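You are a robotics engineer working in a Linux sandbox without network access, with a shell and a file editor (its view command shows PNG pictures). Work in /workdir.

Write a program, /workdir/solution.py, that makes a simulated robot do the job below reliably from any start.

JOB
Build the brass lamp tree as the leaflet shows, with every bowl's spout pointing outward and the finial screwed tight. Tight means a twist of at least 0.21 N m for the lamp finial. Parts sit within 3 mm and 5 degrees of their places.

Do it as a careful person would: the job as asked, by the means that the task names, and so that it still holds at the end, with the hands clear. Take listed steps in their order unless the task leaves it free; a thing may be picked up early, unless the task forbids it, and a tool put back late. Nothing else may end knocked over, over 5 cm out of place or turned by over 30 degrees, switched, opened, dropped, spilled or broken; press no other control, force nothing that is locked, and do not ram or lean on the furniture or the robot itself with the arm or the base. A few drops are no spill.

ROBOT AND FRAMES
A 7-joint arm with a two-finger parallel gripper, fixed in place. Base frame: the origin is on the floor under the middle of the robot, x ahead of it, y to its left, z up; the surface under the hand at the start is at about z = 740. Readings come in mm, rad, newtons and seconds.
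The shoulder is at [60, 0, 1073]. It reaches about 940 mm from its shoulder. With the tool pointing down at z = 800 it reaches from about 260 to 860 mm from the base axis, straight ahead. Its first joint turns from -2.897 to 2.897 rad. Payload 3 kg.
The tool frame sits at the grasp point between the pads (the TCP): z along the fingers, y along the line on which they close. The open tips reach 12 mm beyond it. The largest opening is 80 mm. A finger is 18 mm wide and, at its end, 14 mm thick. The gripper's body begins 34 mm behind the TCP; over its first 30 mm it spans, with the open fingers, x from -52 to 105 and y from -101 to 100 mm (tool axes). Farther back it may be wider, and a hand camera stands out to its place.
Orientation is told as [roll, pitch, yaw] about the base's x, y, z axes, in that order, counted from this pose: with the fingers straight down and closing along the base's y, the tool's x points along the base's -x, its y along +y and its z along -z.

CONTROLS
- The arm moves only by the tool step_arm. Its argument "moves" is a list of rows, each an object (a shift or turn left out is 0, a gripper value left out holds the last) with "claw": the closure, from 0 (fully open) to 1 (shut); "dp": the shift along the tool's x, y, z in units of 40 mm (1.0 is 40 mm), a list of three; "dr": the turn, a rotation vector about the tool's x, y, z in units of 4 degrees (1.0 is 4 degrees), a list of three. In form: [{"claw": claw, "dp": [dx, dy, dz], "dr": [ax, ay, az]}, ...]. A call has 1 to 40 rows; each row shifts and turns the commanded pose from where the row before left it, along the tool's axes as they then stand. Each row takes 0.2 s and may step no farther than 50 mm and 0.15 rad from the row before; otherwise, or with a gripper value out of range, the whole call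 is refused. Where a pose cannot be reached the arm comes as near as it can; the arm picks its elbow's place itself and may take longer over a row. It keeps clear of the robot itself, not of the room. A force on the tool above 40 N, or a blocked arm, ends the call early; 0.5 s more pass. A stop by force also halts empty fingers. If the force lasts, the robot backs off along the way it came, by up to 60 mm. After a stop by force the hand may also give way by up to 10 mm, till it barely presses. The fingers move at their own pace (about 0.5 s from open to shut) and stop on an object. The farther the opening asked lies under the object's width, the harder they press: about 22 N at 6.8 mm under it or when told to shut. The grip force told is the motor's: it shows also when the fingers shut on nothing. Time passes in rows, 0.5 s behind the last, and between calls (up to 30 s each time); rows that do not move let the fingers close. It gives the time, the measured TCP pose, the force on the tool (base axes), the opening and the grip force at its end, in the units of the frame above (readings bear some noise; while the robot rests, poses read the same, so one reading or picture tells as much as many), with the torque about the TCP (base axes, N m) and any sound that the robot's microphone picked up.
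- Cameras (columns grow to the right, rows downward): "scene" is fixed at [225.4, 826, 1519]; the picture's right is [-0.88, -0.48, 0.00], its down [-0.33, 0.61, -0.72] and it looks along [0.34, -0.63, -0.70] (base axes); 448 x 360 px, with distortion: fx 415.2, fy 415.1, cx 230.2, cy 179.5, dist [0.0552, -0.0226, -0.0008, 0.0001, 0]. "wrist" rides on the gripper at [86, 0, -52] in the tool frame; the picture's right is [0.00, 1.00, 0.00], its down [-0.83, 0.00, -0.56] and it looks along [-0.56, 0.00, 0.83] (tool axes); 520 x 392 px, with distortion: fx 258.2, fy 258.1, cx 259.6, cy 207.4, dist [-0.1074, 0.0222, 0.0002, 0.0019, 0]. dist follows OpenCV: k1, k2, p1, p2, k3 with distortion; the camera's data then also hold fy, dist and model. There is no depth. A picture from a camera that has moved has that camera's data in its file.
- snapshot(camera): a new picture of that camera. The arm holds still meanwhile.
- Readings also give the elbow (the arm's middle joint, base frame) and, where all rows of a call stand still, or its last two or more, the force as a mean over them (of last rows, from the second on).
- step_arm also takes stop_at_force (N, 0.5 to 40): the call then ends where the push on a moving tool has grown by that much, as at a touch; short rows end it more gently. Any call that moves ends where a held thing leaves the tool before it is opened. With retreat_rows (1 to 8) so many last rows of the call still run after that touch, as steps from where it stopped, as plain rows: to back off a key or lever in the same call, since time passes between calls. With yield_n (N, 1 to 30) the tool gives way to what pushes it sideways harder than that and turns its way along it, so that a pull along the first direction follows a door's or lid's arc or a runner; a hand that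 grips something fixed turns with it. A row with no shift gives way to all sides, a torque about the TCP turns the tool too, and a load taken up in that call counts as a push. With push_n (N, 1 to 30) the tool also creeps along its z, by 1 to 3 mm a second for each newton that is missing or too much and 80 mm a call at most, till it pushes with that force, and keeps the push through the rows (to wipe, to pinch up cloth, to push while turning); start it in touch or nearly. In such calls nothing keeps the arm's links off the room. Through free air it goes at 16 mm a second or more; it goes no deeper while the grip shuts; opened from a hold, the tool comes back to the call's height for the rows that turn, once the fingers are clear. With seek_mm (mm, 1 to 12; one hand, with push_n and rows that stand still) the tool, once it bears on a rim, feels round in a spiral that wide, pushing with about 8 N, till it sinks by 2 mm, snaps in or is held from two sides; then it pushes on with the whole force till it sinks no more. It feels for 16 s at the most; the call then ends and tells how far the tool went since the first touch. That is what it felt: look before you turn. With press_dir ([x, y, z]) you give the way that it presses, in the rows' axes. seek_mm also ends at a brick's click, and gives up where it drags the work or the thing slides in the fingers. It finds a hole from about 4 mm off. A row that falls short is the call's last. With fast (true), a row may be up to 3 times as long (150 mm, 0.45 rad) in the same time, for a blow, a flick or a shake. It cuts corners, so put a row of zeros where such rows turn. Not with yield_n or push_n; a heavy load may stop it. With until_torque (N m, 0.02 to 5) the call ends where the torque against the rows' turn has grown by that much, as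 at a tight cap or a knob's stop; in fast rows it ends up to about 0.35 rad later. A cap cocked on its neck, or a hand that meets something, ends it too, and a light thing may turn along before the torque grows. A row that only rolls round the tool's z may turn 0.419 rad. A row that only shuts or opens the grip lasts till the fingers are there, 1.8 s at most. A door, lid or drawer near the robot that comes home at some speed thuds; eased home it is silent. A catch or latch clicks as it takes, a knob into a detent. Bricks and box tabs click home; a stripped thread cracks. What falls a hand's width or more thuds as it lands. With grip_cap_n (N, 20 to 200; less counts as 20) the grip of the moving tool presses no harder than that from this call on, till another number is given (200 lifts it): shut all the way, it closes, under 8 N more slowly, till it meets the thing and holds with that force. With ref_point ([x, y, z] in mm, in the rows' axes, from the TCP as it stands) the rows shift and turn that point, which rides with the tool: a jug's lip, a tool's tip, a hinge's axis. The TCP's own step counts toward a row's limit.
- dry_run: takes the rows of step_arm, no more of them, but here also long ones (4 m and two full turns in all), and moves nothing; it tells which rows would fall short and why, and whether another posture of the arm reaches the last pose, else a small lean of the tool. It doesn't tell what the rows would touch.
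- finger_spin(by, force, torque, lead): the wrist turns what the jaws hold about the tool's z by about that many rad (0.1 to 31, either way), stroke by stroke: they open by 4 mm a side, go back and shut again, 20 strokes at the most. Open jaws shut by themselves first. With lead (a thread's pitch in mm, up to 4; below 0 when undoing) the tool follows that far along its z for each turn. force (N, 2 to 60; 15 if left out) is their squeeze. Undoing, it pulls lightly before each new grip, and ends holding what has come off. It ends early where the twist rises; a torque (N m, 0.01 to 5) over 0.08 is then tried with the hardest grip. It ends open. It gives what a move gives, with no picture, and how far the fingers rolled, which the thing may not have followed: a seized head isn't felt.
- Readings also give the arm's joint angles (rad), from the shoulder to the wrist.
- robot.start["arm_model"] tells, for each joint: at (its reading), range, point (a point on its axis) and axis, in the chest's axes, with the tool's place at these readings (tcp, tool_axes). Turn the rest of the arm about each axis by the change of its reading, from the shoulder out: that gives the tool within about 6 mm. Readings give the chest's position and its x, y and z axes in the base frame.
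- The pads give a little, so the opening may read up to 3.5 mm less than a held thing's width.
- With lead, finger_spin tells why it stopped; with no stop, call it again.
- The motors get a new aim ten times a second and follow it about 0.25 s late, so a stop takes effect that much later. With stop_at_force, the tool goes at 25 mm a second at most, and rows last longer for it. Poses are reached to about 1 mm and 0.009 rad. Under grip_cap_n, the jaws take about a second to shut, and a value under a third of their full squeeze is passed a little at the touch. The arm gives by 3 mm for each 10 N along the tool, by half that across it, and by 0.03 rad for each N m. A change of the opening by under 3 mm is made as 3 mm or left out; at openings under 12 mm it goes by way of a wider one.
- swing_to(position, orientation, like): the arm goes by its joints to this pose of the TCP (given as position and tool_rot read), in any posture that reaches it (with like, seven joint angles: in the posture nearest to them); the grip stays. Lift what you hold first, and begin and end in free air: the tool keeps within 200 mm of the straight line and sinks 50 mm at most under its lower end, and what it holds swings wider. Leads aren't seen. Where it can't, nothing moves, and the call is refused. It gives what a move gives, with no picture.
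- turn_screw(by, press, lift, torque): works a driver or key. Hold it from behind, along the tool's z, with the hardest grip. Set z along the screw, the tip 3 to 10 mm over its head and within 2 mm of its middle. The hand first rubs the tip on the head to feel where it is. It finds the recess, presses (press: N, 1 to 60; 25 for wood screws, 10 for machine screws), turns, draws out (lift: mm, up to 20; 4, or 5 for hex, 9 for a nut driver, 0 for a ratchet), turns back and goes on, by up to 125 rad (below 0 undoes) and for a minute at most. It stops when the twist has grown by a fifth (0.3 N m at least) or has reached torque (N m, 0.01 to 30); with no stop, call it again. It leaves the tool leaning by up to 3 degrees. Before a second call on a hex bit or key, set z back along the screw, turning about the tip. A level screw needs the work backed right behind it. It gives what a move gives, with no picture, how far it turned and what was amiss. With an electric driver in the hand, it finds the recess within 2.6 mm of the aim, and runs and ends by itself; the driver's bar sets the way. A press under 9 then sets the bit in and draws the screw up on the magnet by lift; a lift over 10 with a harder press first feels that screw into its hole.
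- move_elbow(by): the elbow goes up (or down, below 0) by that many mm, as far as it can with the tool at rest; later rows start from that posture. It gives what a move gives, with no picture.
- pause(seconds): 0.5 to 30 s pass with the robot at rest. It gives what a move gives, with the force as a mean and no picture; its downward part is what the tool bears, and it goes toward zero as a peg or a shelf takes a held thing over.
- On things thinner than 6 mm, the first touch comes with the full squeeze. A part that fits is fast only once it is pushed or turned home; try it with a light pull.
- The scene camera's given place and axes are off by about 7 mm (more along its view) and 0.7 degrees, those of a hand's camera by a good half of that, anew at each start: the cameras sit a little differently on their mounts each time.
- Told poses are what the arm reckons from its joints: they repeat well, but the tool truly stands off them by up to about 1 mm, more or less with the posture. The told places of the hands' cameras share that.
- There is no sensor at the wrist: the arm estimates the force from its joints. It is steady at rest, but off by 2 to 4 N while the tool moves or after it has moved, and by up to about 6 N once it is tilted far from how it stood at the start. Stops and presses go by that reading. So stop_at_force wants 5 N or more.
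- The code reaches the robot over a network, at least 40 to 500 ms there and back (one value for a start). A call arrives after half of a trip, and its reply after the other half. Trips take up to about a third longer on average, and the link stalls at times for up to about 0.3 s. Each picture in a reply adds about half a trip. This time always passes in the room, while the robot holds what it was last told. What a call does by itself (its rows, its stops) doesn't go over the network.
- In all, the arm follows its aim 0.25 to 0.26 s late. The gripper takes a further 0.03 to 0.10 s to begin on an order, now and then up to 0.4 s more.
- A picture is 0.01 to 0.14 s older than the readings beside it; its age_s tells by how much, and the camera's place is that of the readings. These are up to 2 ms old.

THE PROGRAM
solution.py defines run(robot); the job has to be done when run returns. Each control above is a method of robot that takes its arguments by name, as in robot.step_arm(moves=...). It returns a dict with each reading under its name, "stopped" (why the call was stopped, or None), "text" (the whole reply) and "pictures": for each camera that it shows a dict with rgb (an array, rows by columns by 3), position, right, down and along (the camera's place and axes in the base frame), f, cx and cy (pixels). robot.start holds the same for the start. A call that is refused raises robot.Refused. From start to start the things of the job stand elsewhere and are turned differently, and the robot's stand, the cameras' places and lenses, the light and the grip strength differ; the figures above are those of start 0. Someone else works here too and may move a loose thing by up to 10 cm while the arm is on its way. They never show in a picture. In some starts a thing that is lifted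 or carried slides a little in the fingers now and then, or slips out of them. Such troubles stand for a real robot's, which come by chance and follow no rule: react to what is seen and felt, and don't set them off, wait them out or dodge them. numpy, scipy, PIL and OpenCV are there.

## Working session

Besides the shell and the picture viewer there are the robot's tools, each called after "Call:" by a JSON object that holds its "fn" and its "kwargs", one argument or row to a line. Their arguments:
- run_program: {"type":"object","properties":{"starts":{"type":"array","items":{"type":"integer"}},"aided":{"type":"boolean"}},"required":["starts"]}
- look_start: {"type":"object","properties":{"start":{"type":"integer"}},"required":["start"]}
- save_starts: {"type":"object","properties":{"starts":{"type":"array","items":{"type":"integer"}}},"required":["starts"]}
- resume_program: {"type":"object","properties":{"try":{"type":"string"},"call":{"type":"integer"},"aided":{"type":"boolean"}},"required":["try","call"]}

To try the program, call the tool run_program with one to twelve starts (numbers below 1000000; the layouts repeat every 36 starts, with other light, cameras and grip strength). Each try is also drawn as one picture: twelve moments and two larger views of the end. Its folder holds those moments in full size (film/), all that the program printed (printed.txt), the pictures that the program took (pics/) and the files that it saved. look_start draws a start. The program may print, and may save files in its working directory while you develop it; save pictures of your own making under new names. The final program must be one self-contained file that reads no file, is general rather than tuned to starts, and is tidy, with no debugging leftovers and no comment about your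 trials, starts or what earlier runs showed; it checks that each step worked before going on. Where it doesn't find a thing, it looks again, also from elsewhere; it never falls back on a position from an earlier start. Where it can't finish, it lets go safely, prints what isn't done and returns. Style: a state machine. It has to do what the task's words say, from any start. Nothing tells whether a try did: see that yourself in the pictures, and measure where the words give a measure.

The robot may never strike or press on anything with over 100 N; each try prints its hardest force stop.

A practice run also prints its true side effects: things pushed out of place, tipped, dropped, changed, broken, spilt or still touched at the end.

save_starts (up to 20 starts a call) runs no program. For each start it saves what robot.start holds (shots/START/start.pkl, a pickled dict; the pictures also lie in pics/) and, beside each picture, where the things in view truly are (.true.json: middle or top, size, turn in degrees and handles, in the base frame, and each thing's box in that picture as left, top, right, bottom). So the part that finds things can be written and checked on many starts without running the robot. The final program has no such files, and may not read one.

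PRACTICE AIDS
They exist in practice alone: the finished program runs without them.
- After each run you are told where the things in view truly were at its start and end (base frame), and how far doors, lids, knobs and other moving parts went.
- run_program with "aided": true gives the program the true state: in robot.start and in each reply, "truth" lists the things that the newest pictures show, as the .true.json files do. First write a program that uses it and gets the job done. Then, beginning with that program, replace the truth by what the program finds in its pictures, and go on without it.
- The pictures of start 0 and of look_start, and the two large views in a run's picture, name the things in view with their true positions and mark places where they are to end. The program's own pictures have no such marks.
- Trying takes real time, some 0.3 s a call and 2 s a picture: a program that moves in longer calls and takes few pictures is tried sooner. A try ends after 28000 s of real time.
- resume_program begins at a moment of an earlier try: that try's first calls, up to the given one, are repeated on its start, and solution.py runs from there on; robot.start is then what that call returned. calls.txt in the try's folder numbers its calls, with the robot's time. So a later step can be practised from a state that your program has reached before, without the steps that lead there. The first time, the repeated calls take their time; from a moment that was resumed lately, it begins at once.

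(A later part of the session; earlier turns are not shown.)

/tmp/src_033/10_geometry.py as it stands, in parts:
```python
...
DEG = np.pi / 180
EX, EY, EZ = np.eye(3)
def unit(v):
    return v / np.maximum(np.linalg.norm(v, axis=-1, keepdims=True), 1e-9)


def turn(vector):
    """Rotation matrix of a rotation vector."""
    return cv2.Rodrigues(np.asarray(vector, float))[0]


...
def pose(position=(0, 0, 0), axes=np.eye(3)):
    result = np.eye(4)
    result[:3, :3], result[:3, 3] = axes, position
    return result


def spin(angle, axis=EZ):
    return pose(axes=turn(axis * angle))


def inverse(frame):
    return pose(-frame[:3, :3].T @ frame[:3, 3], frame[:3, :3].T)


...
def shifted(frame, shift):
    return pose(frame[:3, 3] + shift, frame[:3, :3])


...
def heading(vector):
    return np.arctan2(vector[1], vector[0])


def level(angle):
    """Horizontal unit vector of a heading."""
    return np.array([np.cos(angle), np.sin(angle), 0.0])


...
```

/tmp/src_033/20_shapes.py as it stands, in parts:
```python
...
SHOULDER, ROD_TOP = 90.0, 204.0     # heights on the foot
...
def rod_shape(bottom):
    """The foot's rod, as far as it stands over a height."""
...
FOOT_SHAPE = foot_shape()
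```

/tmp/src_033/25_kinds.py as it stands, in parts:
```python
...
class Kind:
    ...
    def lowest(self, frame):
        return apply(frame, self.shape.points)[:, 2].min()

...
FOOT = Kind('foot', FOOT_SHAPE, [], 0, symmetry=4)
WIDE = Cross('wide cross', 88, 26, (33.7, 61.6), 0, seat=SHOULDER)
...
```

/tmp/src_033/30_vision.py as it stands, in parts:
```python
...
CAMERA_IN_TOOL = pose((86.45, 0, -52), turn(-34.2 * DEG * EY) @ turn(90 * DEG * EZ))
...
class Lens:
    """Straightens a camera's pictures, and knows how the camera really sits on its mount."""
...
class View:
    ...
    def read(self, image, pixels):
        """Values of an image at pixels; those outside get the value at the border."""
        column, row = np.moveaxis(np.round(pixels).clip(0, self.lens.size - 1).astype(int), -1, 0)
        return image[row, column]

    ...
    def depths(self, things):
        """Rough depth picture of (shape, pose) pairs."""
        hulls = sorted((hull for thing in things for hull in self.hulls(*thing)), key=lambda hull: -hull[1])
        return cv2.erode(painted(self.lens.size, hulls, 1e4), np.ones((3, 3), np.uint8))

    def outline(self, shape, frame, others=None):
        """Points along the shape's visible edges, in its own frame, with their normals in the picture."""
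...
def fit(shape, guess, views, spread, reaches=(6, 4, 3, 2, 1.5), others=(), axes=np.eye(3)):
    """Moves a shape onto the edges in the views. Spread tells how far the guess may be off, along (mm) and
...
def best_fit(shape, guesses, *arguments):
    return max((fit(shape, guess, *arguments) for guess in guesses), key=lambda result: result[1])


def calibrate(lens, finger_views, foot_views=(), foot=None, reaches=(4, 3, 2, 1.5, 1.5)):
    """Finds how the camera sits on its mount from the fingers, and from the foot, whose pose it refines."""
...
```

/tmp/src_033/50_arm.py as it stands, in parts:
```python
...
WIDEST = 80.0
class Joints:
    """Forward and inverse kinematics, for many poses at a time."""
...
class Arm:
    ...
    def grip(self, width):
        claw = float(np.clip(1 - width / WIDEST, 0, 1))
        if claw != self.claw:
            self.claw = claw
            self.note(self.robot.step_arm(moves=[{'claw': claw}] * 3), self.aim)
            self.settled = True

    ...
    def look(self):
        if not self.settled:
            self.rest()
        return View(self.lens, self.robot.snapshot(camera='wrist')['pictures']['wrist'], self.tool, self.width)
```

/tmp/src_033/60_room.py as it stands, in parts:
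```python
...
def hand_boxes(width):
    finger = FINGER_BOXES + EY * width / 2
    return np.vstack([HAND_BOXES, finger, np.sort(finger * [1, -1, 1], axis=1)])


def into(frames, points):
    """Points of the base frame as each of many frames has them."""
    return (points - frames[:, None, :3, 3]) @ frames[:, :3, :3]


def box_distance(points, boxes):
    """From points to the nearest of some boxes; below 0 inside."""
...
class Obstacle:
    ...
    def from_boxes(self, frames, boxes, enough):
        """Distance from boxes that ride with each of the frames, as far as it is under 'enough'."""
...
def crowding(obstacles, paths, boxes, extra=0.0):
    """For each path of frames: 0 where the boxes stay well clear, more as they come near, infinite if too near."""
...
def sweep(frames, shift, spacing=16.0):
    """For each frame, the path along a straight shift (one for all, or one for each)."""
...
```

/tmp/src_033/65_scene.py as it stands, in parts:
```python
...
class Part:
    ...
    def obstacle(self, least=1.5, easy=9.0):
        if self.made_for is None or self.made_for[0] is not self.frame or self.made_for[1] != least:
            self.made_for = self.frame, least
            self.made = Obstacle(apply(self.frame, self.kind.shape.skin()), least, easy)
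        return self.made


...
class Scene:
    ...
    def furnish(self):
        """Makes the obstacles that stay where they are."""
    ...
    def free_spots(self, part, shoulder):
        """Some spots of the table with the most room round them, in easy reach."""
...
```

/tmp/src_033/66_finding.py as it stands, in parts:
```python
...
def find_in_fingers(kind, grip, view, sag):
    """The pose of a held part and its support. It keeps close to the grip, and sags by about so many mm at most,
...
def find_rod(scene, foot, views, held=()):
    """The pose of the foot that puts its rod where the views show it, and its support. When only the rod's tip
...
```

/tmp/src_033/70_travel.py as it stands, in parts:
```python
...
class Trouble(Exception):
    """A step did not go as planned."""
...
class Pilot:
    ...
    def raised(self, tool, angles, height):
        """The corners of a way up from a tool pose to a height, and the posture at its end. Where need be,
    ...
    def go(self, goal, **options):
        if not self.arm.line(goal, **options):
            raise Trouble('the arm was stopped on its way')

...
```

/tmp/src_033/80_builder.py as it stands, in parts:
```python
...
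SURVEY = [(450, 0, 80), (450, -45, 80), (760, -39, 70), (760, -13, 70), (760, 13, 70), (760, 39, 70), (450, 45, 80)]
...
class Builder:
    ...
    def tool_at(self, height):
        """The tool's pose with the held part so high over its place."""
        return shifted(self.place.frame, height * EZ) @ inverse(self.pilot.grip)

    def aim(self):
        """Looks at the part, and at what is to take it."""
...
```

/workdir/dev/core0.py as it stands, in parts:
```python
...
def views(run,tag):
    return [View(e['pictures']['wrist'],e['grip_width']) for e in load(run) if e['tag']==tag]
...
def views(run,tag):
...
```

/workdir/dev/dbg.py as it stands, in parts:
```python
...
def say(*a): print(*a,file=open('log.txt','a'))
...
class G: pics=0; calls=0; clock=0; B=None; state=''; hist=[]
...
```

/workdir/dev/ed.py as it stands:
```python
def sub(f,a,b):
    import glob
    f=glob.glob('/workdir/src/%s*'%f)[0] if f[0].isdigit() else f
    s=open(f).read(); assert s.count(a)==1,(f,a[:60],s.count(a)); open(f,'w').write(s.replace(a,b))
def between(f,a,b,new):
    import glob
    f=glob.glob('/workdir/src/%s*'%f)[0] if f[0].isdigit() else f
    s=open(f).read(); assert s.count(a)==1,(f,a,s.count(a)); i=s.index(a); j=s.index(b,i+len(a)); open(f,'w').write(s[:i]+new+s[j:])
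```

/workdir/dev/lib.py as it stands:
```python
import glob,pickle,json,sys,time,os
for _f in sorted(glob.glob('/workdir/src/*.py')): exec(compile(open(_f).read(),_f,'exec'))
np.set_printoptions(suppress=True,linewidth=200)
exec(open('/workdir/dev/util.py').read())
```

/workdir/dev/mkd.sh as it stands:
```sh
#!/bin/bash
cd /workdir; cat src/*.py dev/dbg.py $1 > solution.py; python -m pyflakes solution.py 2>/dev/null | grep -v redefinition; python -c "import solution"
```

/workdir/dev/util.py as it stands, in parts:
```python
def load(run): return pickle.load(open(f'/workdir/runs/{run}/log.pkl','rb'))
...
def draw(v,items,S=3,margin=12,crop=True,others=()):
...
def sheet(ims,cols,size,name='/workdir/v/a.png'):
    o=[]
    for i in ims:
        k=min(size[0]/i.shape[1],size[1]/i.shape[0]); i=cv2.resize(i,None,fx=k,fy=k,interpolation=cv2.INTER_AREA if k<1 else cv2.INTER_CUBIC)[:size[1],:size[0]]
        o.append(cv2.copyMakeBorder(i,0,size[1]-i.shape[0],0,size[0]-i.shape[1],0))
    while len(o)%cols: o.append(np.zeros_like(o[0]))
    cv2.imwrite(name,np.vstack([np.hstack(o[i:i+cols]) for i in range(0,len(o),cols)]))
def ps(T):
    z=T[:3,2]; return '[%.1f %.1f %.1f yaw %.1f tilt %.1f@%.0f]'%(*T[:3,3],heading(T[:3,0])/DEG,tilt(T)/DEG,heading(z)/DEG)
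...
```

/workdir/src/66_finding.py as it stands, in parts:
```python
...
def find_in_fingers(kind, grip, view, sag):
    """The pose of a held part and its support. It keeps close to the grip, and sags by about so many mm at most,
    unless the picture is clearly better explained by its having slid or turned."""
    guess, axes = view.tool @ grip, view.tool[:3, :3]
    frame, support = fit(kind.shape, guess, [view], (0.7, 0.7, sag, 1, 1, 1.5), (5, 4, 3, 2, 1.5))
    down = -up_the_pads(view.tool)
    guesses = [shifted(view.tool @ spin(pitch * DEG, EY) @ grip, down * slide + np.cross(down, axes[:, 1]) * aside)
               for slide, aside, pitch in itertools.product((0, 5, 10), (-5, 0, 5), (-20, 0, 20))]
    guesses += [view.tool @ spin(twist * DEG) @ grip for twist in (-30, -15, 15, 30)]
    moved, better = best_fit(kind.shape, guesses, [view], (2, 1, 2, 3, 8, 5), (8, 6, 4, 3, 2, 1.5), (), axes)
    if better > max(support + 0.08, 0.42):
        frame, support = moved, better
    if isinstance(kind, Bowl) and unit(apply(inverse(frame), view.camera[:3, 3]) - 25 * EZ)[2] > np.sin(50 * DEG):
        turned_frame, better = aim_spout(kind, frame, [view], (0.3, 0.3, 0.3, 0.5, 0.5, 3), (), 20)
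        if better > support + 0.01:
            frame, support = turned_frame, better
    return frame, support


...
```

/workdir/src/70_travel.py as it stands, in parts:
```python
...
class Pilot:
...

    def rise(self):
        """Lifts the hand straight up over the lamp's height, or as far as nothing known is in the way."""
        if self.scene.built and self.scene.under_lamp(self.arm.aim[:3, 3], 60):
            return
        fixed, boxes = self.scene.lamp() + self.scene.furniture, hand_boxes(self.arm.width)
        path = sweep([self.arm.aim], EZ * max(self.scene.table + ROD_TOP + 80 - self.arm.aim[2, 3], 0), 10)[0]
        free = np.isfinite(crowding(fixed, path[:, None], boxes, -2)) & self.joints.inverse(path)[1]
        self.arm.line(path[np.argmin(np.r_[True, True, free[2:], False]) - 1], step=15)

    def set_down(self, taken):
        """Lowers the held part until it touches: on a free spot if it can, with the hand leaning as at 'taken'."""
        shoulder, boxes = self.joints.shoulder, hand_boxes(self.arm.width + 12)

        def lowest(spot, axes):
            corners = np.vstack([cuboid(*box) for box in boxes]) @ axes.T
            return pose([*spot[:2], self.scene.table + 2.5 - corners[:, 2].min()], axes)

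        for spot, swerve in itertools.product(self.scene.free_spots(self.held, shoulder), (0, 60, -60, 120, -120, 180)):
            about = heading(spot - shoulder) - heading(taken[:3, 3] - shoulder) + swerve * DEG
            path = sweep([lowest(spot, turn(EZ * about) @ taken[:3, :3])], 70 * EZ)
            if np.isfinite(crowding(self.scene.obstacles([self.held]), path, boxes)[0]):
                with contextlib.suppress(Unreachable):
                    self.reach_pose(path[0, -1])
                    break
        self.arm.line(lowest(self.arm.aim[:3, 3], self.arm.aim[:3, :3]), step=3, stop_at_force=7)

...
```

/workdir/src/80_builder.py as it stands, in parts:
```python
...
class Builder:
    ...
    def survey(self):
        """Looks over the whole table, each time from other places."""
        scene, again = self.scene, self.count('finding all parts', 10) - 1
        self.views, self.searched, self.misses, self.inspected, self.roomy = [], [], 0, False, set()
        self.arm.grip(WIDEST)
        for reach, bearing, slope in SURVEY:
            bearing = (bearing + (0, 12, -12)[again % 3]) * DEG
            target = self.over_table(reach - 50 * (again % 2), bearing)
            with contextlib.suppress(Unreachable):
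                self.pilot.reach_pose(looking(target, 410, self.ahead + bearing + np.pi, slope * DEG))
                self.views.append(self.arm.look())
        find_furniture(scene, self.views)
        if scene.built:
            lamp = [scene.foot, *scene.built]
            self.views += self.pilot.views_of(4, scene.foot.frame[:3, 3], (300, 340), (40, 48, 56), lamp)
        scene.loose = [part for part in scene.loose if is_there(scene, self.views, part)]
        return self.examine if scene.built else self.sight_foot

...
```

View /workdir/v/a.png

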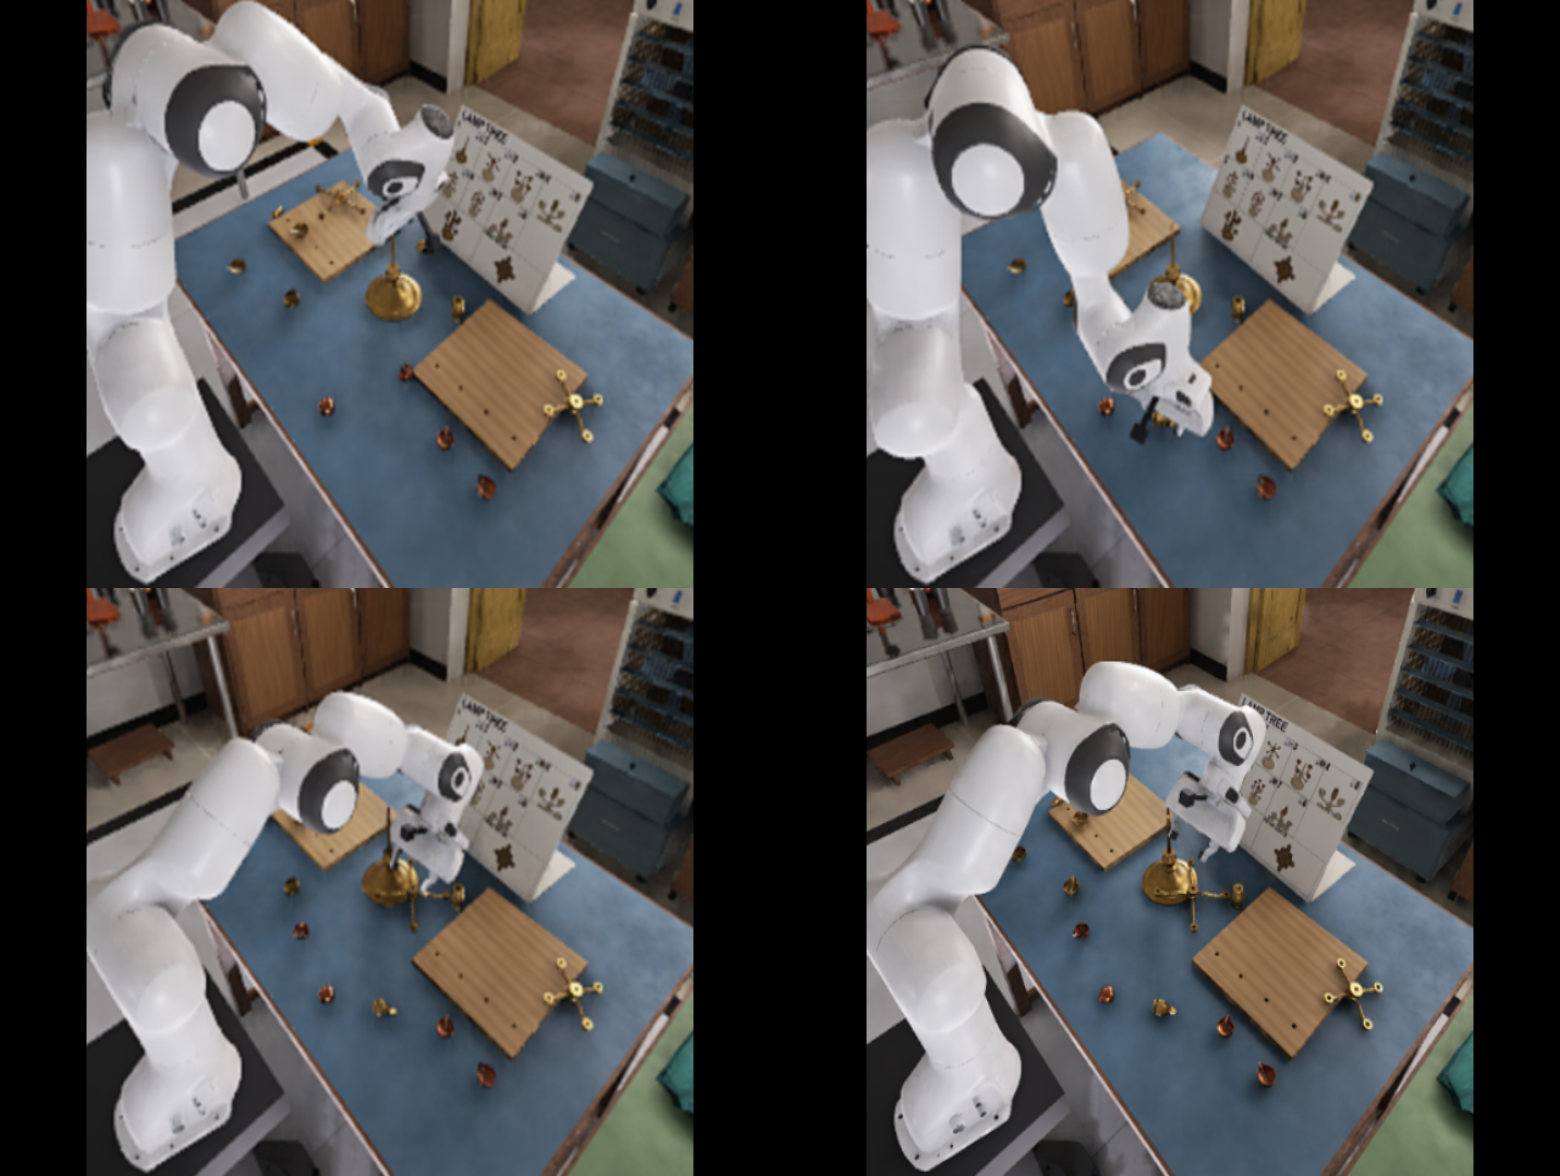

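```bash
cd /workdir; cat src/60_room.py; cd dev; cat > q1.py <<'E'
from lib import *
R='/workdir/runs/034_start312/pics/'
def pic(n):
    p=json.load(open(R+'%03d_wrist.json'%n)); p={k:np.array(v) if isinstance(v,list) else v for k,v in p.items()}
    p['rgb']=cv2.imread(R+'%03d_wrist.png'%n)[:,:,::-1].copy(); return p
lens=Lens(pic(0))
def vw(n,width=80):
    p=pic(n); A=Rotation.from_matrix(np.array([p['right'],p['down'],p['along']]).T).as_matrix()
    return View(lens,p,pose(p['position'],A)@inverse(CAMERA_IN_TOOL),width)
fv=[vw(9,80),vw(7,45),vw(4,15)]
calibrate(lens,fv,reaches=(20,16,12,8,6,4,3,2,1.5))
vs=[vw(n) for n in (201,204,207)]
foot,s=fit(FOOT_SHAPE,pose((627,83,740))@spin(50*DEG),vs,(3,3,2,.05,.05,.05)); foot=calibrate(lens,fv,vs,pose(foot[:3,3])@spin(50*DEG)); print(ps(foot),s)
sc=Scene(); sc.foot=Part(FOOT,foot); sc.table=foot[2,3]
v0=vw(289,44); v1=vw(299,27.7); v=vw(305,27.7)
c,s=best_fit(WIDE.shape,[pose((730,448,756))@spin(-166*DEG+k*np.pi/2) for k in range(1)],[v0],(3,3,2,1,1,3),(10,8,6,4,3,2,1.5)); print(ps(c),s)
g,s=best_fit(WIDE.shape,[shifted(c,EZ*h) for h in (45,55,65)],[v1],(3,3,3,2,2,3),(10,8,6,4,3,2,1.5)); print(ps(g),s); grip=inverse(v1.tool)@g
f,s=find_in_fingers(WIDE,grip,v,2); print('held',ps(f),s,ts(v.tool) if 0 else ps(v.tool))
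r,s=find_rod(sc,sc.foot,[v],[(WIDE.shape,f)]); print('rod',ps(r),s,len(v.outline(rod_shape(SHOULDER),foot,v.depths([(WIDE.shape,f)]))[0]))
if __name__=='__main__': sheet([draw(v,[(WIDE.shape,f),(rod_shape(SHOULDER),foot)],S=2,crop=False),draw(v,[(rod_shape(SHOULDER),foot)],S=5,margin=50,others=[(WIDE.shape,f)])],2,(700,560))
E
python q1.py
```

```text
# --------------------------------------------------------------------------
# Keeping clear of things. Moving bodies are boxes or balls, obstacles are points and solid blocks.
# --------------------------------------------------------------------------
HAND_BOXES = np.array([
    [(-21, -102, -62), (21, 102, -34)], [(-27, -102, -78), (27, 102, -62)], [(-32, -102, -107), (32, 102, -78)],
    [(-52, -17, -82), (-20, 17, -40)], [(20, -8, -98), (60, 8, -74)], [(58, -8, -88), (80, 8, -63)],
    [(74, -16, -85), (92, 16, -52)], [(88, -16, -76), (106, 16, -43)],
    [(-48, -48, -150), (48, 48, -107)], [(-32, -92, -148), (32, 92, -107)], [(-52, -52, -270), (52, 52, -150)]], float)
FINGER_BOXES = np.array([[(-9, 0, -7), (9, 14.5, 12)], [(-10, 7, -14), (10, 20, -6)],
                         [(-10.5, 11, -22), (10.5, 26, -14)], [(-10.5, 0, -34), (10.5, 26, -21)]], float)
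LINK_RADIUS = 62.0
BOARD_SIDE, BOARD_THICKNESS = 280.0, 16.0


def hand_boxes(width):
    finger = FINGER_BOXES + EY * width / 2
    return np.vstack([HAND_BOXES, finger, np.sort(finger * [1, -1, 1], axis=1)])


def into(frames, points):
    """Points of the base frame as each of many frames has them."""
    return (points - frames[:, None, :3, 3]) @ frames[:, :3, :3]


def box_distance(points, boxes):
    """From points to the nearest of some boxes; below 0 inside."""
    points = points.astype(np.float32)
    nearest = np.full(points.shape[:-1], 1e4, np.float32)
    for low, high in boxes.astype(np.float32):
        x, y, z = (np.maximum(low[k] - points[..., k], points[..., k] - high[k]) for k in range(3))
        outside = np.sqrt(np.maximum(x, 0) ** 2 + np.maximum(y, 0) ** 2 + np.maximum(z, 0) ** 2)
        nearest = np.minimum(nearest, outside + np.minimum(np.maximum(np.maximum(x, y), z), 0))
    return nearest


class Obstacle:
    CELL = 30.0

    def __init__(self, points, least, easy, block=None):
        """Nothing may come nearer than 'least'; from 'easy' on, the distance doesn't matter."""
        self.points, self.least, self.easy, self.block = points, least, easy, block
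        cells, index = np.unique(np.floor(points / self.CELL), axis=0, return_inverse=True)
        self.clumps = [points[index.ravel() == k] for k in range(len(cells))]
        self.centres = np.array([clump.mean(0) for clump in self.clumps])
        self.radii = np.array([np.linalg.norm(clump - clump.mean(0), axis=1).max() for clump in self.clumps])

    @classmethod
    def solid(cls, frame, low, high, least, easy, spacing=7.0):
        corners = cuboid(low, high)
        edges = [np.linspace(a, b, int(np.linalg.norm(b - a) / spacing) + 2)
                 for a, b in itertools.combinations(corners, 2) if (a != b).sum() == 1]
        return cls(apply(frame, np.vstack(edges)), least, easy, (inverse(frame), np.array([[low, high]], float)))

    def from_block(self, points):
        return box_distance(apply(self.block[0], points), self.block[1])

    def from_boxes(self, frames, boxes, enough):
        """Distance from boxes that ride with each of the frames, as far as it is under 'enough'."""
        distance = np.full(len(frames), float(enough))
        if self.block:
            corners = np.vstack([cuboid(*box) for box in boxes])
            placed = corners @ frames[:, :3, :3].transpose(0, 2, 1) + frames[:, None, :3, 3]
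            distance = np.minimum(distance, self.from_block(placed).min(1))
        spots = frames[:, :3, 3]
        away = box_distance(self.centres, np.array([[spots.min(0), spots.max(0)]]))
        near = np.flatnonzero(away < np.linalg.norm(boxes, axis=2).max() + self.CELL + enough)
        close = box_distance(into(frames, self.centres[near]), boxes) - self.radii[near] < distance[:, None]
        for clump, rows in zip(near, close.T):
            rows = np.flatnonzero(rows & (distance > 0))
            if len(rows):
                nearest = box_distance(into(frames[rows], self.clumps[clump]), boxes).min(1)
                distance[rows] = np.minimum(distance[rows], nearest)
        return distance

    def from_balls(self, centres):
        spaces = np.linalg.norm(centres[..., None, :] - self.centres, axis=-1) - self.radii
        distance = spaces.min(-1)
        return (np.minimum(distance, self.from_block(centres)) if self.block else distance).min(1) - LINK_RADIUS

    def cost(self, distance, extra):
        room = (distance - extra - self.least) / (self.easy - self.least)
        return np.where(room < 0, np.inf, np.maximum(1 - room, 0) ** 2)


def crowding(obstacles, paths, boxes, extra=0.0):
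    """For each path of frames: 0 where the boxes stay well clear, more as they come near, infinite if too near."""
    total = np.zeros(len(paths))
    for obstacle in obstacles:
        alive = np.flatnonzero(np.isfinite(total))
        if len(alive):
            distance = obstacle.from_boxes(paths[alive].reshape(-1, 4, 4), boxes, obstacle.easy + extra)
            total[alive] += obstacle.cost(distance.reshape(len(alive), -1).min(1), extra)
    return total


def link_crowding(obstacles, joints, angles, extra=0.0):
    """The same for the forearm and the wrist in some postures."""
    _, points, axes = joints.forward(angles)
    elbow, wrist = points[:, 3], points[:, 5]
    balls = [wrist + share * (elbow - wrist) for share in (0, 0.2, 0.4, 0.7, 1)]
    balls += [wrist + side * 45 * axes[:, 5] for side in (-1, 1)]
    return sum(obstacle.cost(obstacle.from_balls(np.stack(balls, 1)), extra) for obstacle in obstacles)


def sweep(frames, shift, spacing=16.0):
    """For each frame, the path along a straight shift (one for all, or one for each)."""
    shares = np.linspace(0, 1, int(np.linalg.norm(shift, axis=-1).max() / spacing) + 2)
    paths = np.repeat(np.asarray(frames)[:, None], len(shares), 1)
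    paths[..., :3, 3] += shares[:, None] * shift[..., None, :]
    return paths


[626.7 82.6 739.5 yaw 49.4 tilt 0.0@0] 0.8098937453041563
[728.5 448.5 757.4 yaw -166.4 tilt 0.8@-21] 0.5771181374472499
[728.8 449.5 812.3 yaw -166.3 tilt 1.4@-42] 0.5788631640502309
held [625.5 22.9 965.3 yaw 51.0 tilt 0.9@-98] 0.2606159058723517 [625.7 22.1 987.0 yaw -174.2 tilt 129.2@-176]
rod [626.7 82.6 739.5 yaw 49.4 tilt 0.0@171] 0.8786575236817991 31
```

View /workdir/v/a.png

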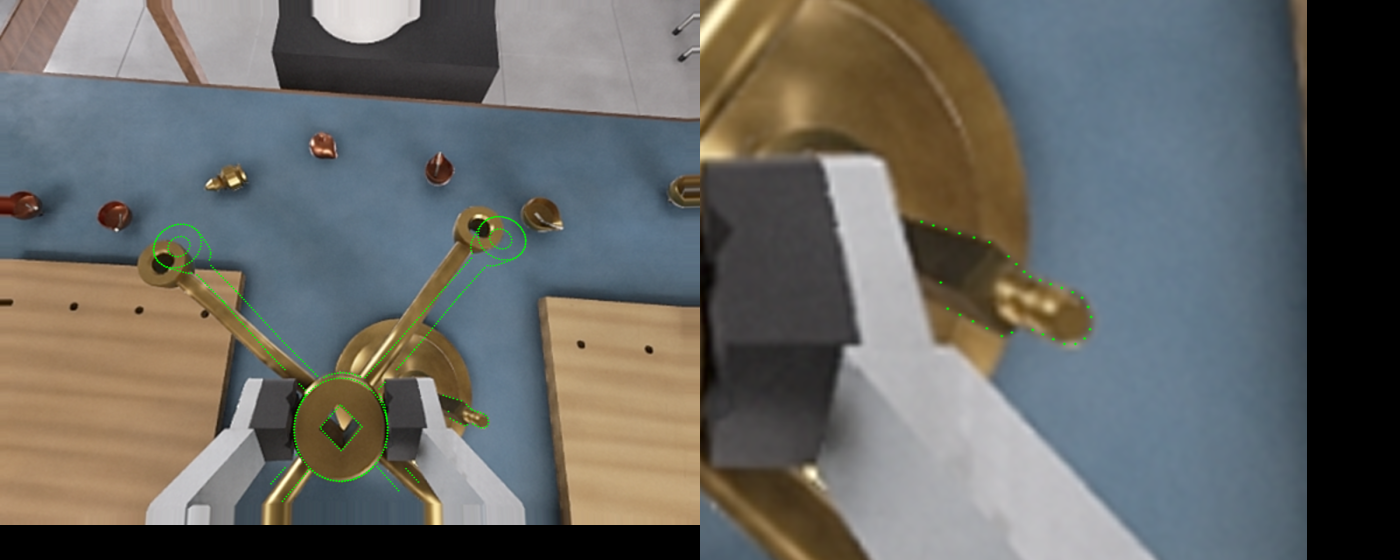

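```bash
cd /workdir; python - <<'E'
exec(open('dev/ed.py').read())
sub('66',"""    moved, better = best_fit(kind.shape, guesses, [view], (2, 1, 2, 3, 8, 5)""","""    guesses += [guess @ spin(roll * DEG) for roll in range(-25, 26, 5) if isinstance(kind, Cross)]
    moved, better = best_fit(kind.shape, guesses, [view], (2, 1, 2, 3, 8, 5)""")
sub('70','''        """Lifts the hand straight up over the lamp's height, or as far as nothing known is in the way."""
''','''        """Lifts the hand straight up over the lamp's height, or as far as nothing known is in the way."""
        self.back_off()
''')
sub('70','''    def rise(self):
''','''    def back_off(self):
        """While the hand is too near to things to find a way up, takes short steps by feel to where there is room."""
        obstacles, boxes = self.scene.obstacles([self.held]), hand_boxes(self.arm.width)
        steps = 12 * unit(np.array([level(side * DEG) + EZ * up for up in (9, 1, 0) for side in range(0, 360, 30)]))
        for _ in range(5):
            if self.held or self.raised(self.arm.aim, self.arm.angles, self.scene.table + ROD_TOP + 80):
                break
            tools = sweep([self.arm.aim] * len(steps), steps, 1e4)[:, -1]
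            lack = sum((20 - obstacle.from_boxes(tools, boxes, 20)) ** 3 for obstacle in obstacles)
            self.arm.line(tools[np.argmin(lack)], step=4, stop_at_force=10)

    def rise(self):
''')
sub('70','''        """Lowers the held part until it touches: on a free spot if it can, with the hand leaning as at 'taken'."""
''','''        """Lowers the held part until it touches, with the hand leaning as at the pose 'taken': on a free spot,
        or else where it was taken."""
''')
sub('70','''        for spot, swerve in itertools.product(self.scene.free_spots(self.held, shoulder), (0, 60, -60, 120, -120, 180)):
            about = heading(spot - shoulder) - heading(taken[:3, 3] - shoulder) + swerve * DEG
            path = sweep([lowest(spot, turn(EZ * about) @ taken[:3, :3])], 70 * EZ)
            if np.isfinite(crowding(self.scene.obstacles([self.held]), path, boxes)[0]):
''','''        tools = []
        for spot, swerve in itertools.product(self.scene.free_spots(self.held, shoulder), (0, 60, -60, 120, -120, 180)):
            about = heading(spot - shoulder) - heading(taken[:3, 3] - shoulder) + swerve * DEG
            tools.append(lowest(spot, turn(EZ * about) @ taken[:3, :3]))
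        for tool in [*tools, shifted(taken, 5 * EZ)]:
            path = sweep([tool], 70 * EZ)
            if np.isfinite(crowding(self.scene.obstacles([self.held]), path, boxes)[0]):
''')
sub('80','''        self.arm.grip(WIDEST)
        for reach, bearing, slope in SURVEY:''','''        for reach, bearing, slope in SURVEY:''')
sub('80','''slope * DEG))
                self.views.append(self.arm.look())''','''slope * DEG))
                self.arm.grip(WIDEST)
                self.views.append(self.arm.look())''')
E
awk 'length>120' src/*.py; cd dev; cat > q2.py <<'E'
__name__='x'; exec(open('q1.py').read())
import types
st=pickle.load(open('/workdir/runs/033_start255/v020.pkl','rb'))['scene']['start']
sc.outline=np.array([[250,-600,740],[1000,-600,740],[1000,700,740],[250,700,740.]]); sc.furnish()
class A:
    joints=Joints(st)
    def line(s,g,**k): print('  line',(g-s.aim)[:3,3].round(0)); s.aim=s.tool=g; s.angles=s.joints.inverse([g],[s.angles])[0][0]; return True
for width in (40,80):
  for dy in (0,10,20,30):
    a=A(); a.width=width; a.aim=a.tool=shifted(v.tool,np.array([0,dy,790-987.])); a.angles=a.joints.inverse([a.aim])[0][0]
    P=Pilot(a,sc); t0=time.time(); print(width,dy,'clear %.1f'%sc.foot.obstacle().from_boxes(a.aim[None],hand_boxes(width),30)[0]); P.rise(); print('  end z %.0f'%a.aim[2,3],'cpu %.1f'%(time.time()-t0))
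E
python q2.py
```

```text
[626.7 82.6 739.5 yaw 49.4 tilt 0.0@0] 0.8098937453041563
[728.5 448.5 757.4 yaw -166.4 tilt 0.8@-21] 0.5771181374472499
[728.8 449.5 812.3 yaw -166.3 tilt 1.4@-42] 0.5788631640502309
held [625.7 22.3 963.5 yaw 56.4 tilt 0.8@-69] 0.6412881701397538 [625.7 22.1 987.0 yaw -174.2 tilt 129.2@-176]
rod [626.7 82.6 739.5 yaw 49.4 tilt 0.0@171] 0.8786575236817991 31
40 0 clear -1.5
  line [ 7. -4.  8.]
  line [  0.   0. 225.]
  end z 1023 cpu 0.3
40 10 clear -0.5
  line [ 7. -4.  8.]
  line [ 0.  0. 10.]
  end z 808 cpu 0.3
40 20 clear -6.8
  line [  6. -10.   0.]
  line [-1. -1. 12.]
  line [10. -6.  0.]
  line [  0.   0. 222.]
  end z 1023 cpu 0.6
40 30 clear -6.6
  line [ 1.  1. 12.]
  line [-1. -1. 12.]
  line [ 0. 12.  0.]
  line [  0. -12.   0.]
  line [ 0. 12.  0.]
  line [ 0.  0. 10.]
  end z 824 cpu 0.8
80 0 clear -6.7
  line [  6. -10.   0.]
  line [ 1.  0. 12.]
  line [  6. -10.   0.]
  line [  0.   0. 222.]
  end z 1023 cpu 0.5
80 10 clear -6.3
  line [ 1.  0. 12.]
  line [ 0. -1. 12.]
  line [12.  0.  0.]
  line [-12.   0.   0.]
  line [12.  0.  0.]
  line [ 0.  0. 10.]
  end z 824 cpu 0.8
80 20 clear -6.6
  line [0. 8. 8.]
  line [ 1. -1. 12.]
  line [ 0. 12.  0.]
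  line [-1.  0. 12.]
  line [  0.   0. 201.]
  end z 1023 cpu 0.8
80 30 clear -6.5
  line [-4.  7.  8.]
  line [ 0.  1. 12.]
  line [ 1.  0. 12.]
  line [ 1.  0. 12.]
  line [  0.   0. 189.]
  end z 1023 cpu 0.8
```

```bash
cd /workdir; python - <<'E'
exec(open('dev/ed.py').read())
sub('70','''        obstacles, boxes = self.scene.obstacles([self.held]), hand_boxes(self.arm.width)
        steps''','''        points = np.vstack([obstacle.points for obstacle in self.scene.obstacles()])
        steps''')
sub('70','''            lack = sum((20 - obstacle.from_boxes(tools, boxes, 20)) ** 3 for obstacle in obstacles)
            self.arm.line(tools[np.argmin(lack)], step=4, stop_at_force=10)
''','''            lack = np.maximum(12 - box_distance(into(tools, points), hand_boxes(self.arm.width)), 0)
            self.arm.line(tools[(lack ** 3).sum(1).argmin()], step=4, stop_at_force=10)
''')
E
cd dev; sed -i "s/print('  end z %.0f'%a.aim\[2,3\],/print('  end z %.0f'%a.aim[2,3],bool(P.raised(a.aim,a.angles,1030)),/; s/print('  line',(g-s.aim)\[:3,3\].round(0));/print((g-s.aim)[:3,3].round(0),end='');/; s/,30)\[0\]); P.rise/,30)[0],end=' '); P.rise/" q2.py; python q2.py | tail -8
```

```text
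40 0 clear -1.5 [ 7. -4.  8.][  0.   0. 225.]  end z 1023 True cpu 0.3
40 10 clear -0.5 [ 4. -7.  8.][ 0.  0. 10.]  end z 808 True cpu 0.4
40 20 clear -6.8 [10. -6.  0.][ 4. -7.  8.][  0.   0. 225.]  end z 1023 True cpu 0.5
40 30 clear -6.6 [10.  6.  0.][12.  0.  0.][8. 0. 8.][12.  0.  0.][8. 0. 8.][ 0.  0. 10.]  end z 817 True cpu 1.1
80 0 clear -6.7 [10. -6.  0.][ 4. -7.  8.][  0.   0. 225.]  end z 1023 True cpu 0.5
80 10 clear -6.3 [10.  6.  0.][10.  6.  0.][4. 7. 8.][10.  6.  0.][12.  0.  0.][ 0.  0. 10.]  end z 808 True cpu 0.8
80 20 clear -6.6 [ 6. 10.  0.][4. 7. 8.][12.  0.  0.][12.  0.  0.][12.  0.  0.][ 0.  0. 10.]  end z 808 True cpu 1.4
80 30 clear -6.5 [4. 7. 8.][12.  0.  0.][12.  0.  0.][12.  0.  0.][  0.   0. 147.]  end z 945 True cpu 0.9
```

```bash
cd /workdir; cat > dev/x35.py <<'E'
# practice only: forces the recoveries
MODE=None
_aim=Builder.aim
def aim(s):
    global MODE
    if MODE is None and s.pilot.held.kind is WIDE and s.place.base:
        MODE='put' if int(abs(s.arm.robot.start['pictures']['wrist']['rgb'].astype(int).sum()))%3==0 else 'foot'
        _aim(s); say('FORCED',MODE); print('forced',MODE)
        if MODE=='put':
            fs=s.scene.free_spots; s.scene.free_spots=lambda *a:(setattr(s.scene,'free_spots',fs),[])[1]
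        else:
            side=(s.arm.aim-s.tool_at(s.place.entry+25))[:3,3]*[1,1,0]
            side=unit(side) if np.linalg.norm(side)>20 else s.arm.aim[:3,1]*[1,1,0]
            back=-unit(s.arm.aim[:3,2]*[1,1,0])
            s.pilot.go(shifted(s.tool_at(s.place.entry+25),side*62+back*5))
            s.arm.line(shifted(s.arm.aim,EZ*(s.scene.table+25-s.arm.aim[2,3])),step=3,stop_at_force=7)
            s.arm.grip(s.arm.width+12); s.pilot.held=None
        raise Trouble('forced')
    return _aim(s)
aim.__name__='aim'; Builder.aim=aim
DEV_STOP=lambda s,name: len(s.scene.built)>=1 and name=='inspect' or G.clock>1500
E
dev/mkd.sh dev/x35.py
```

```text
(no output)
```

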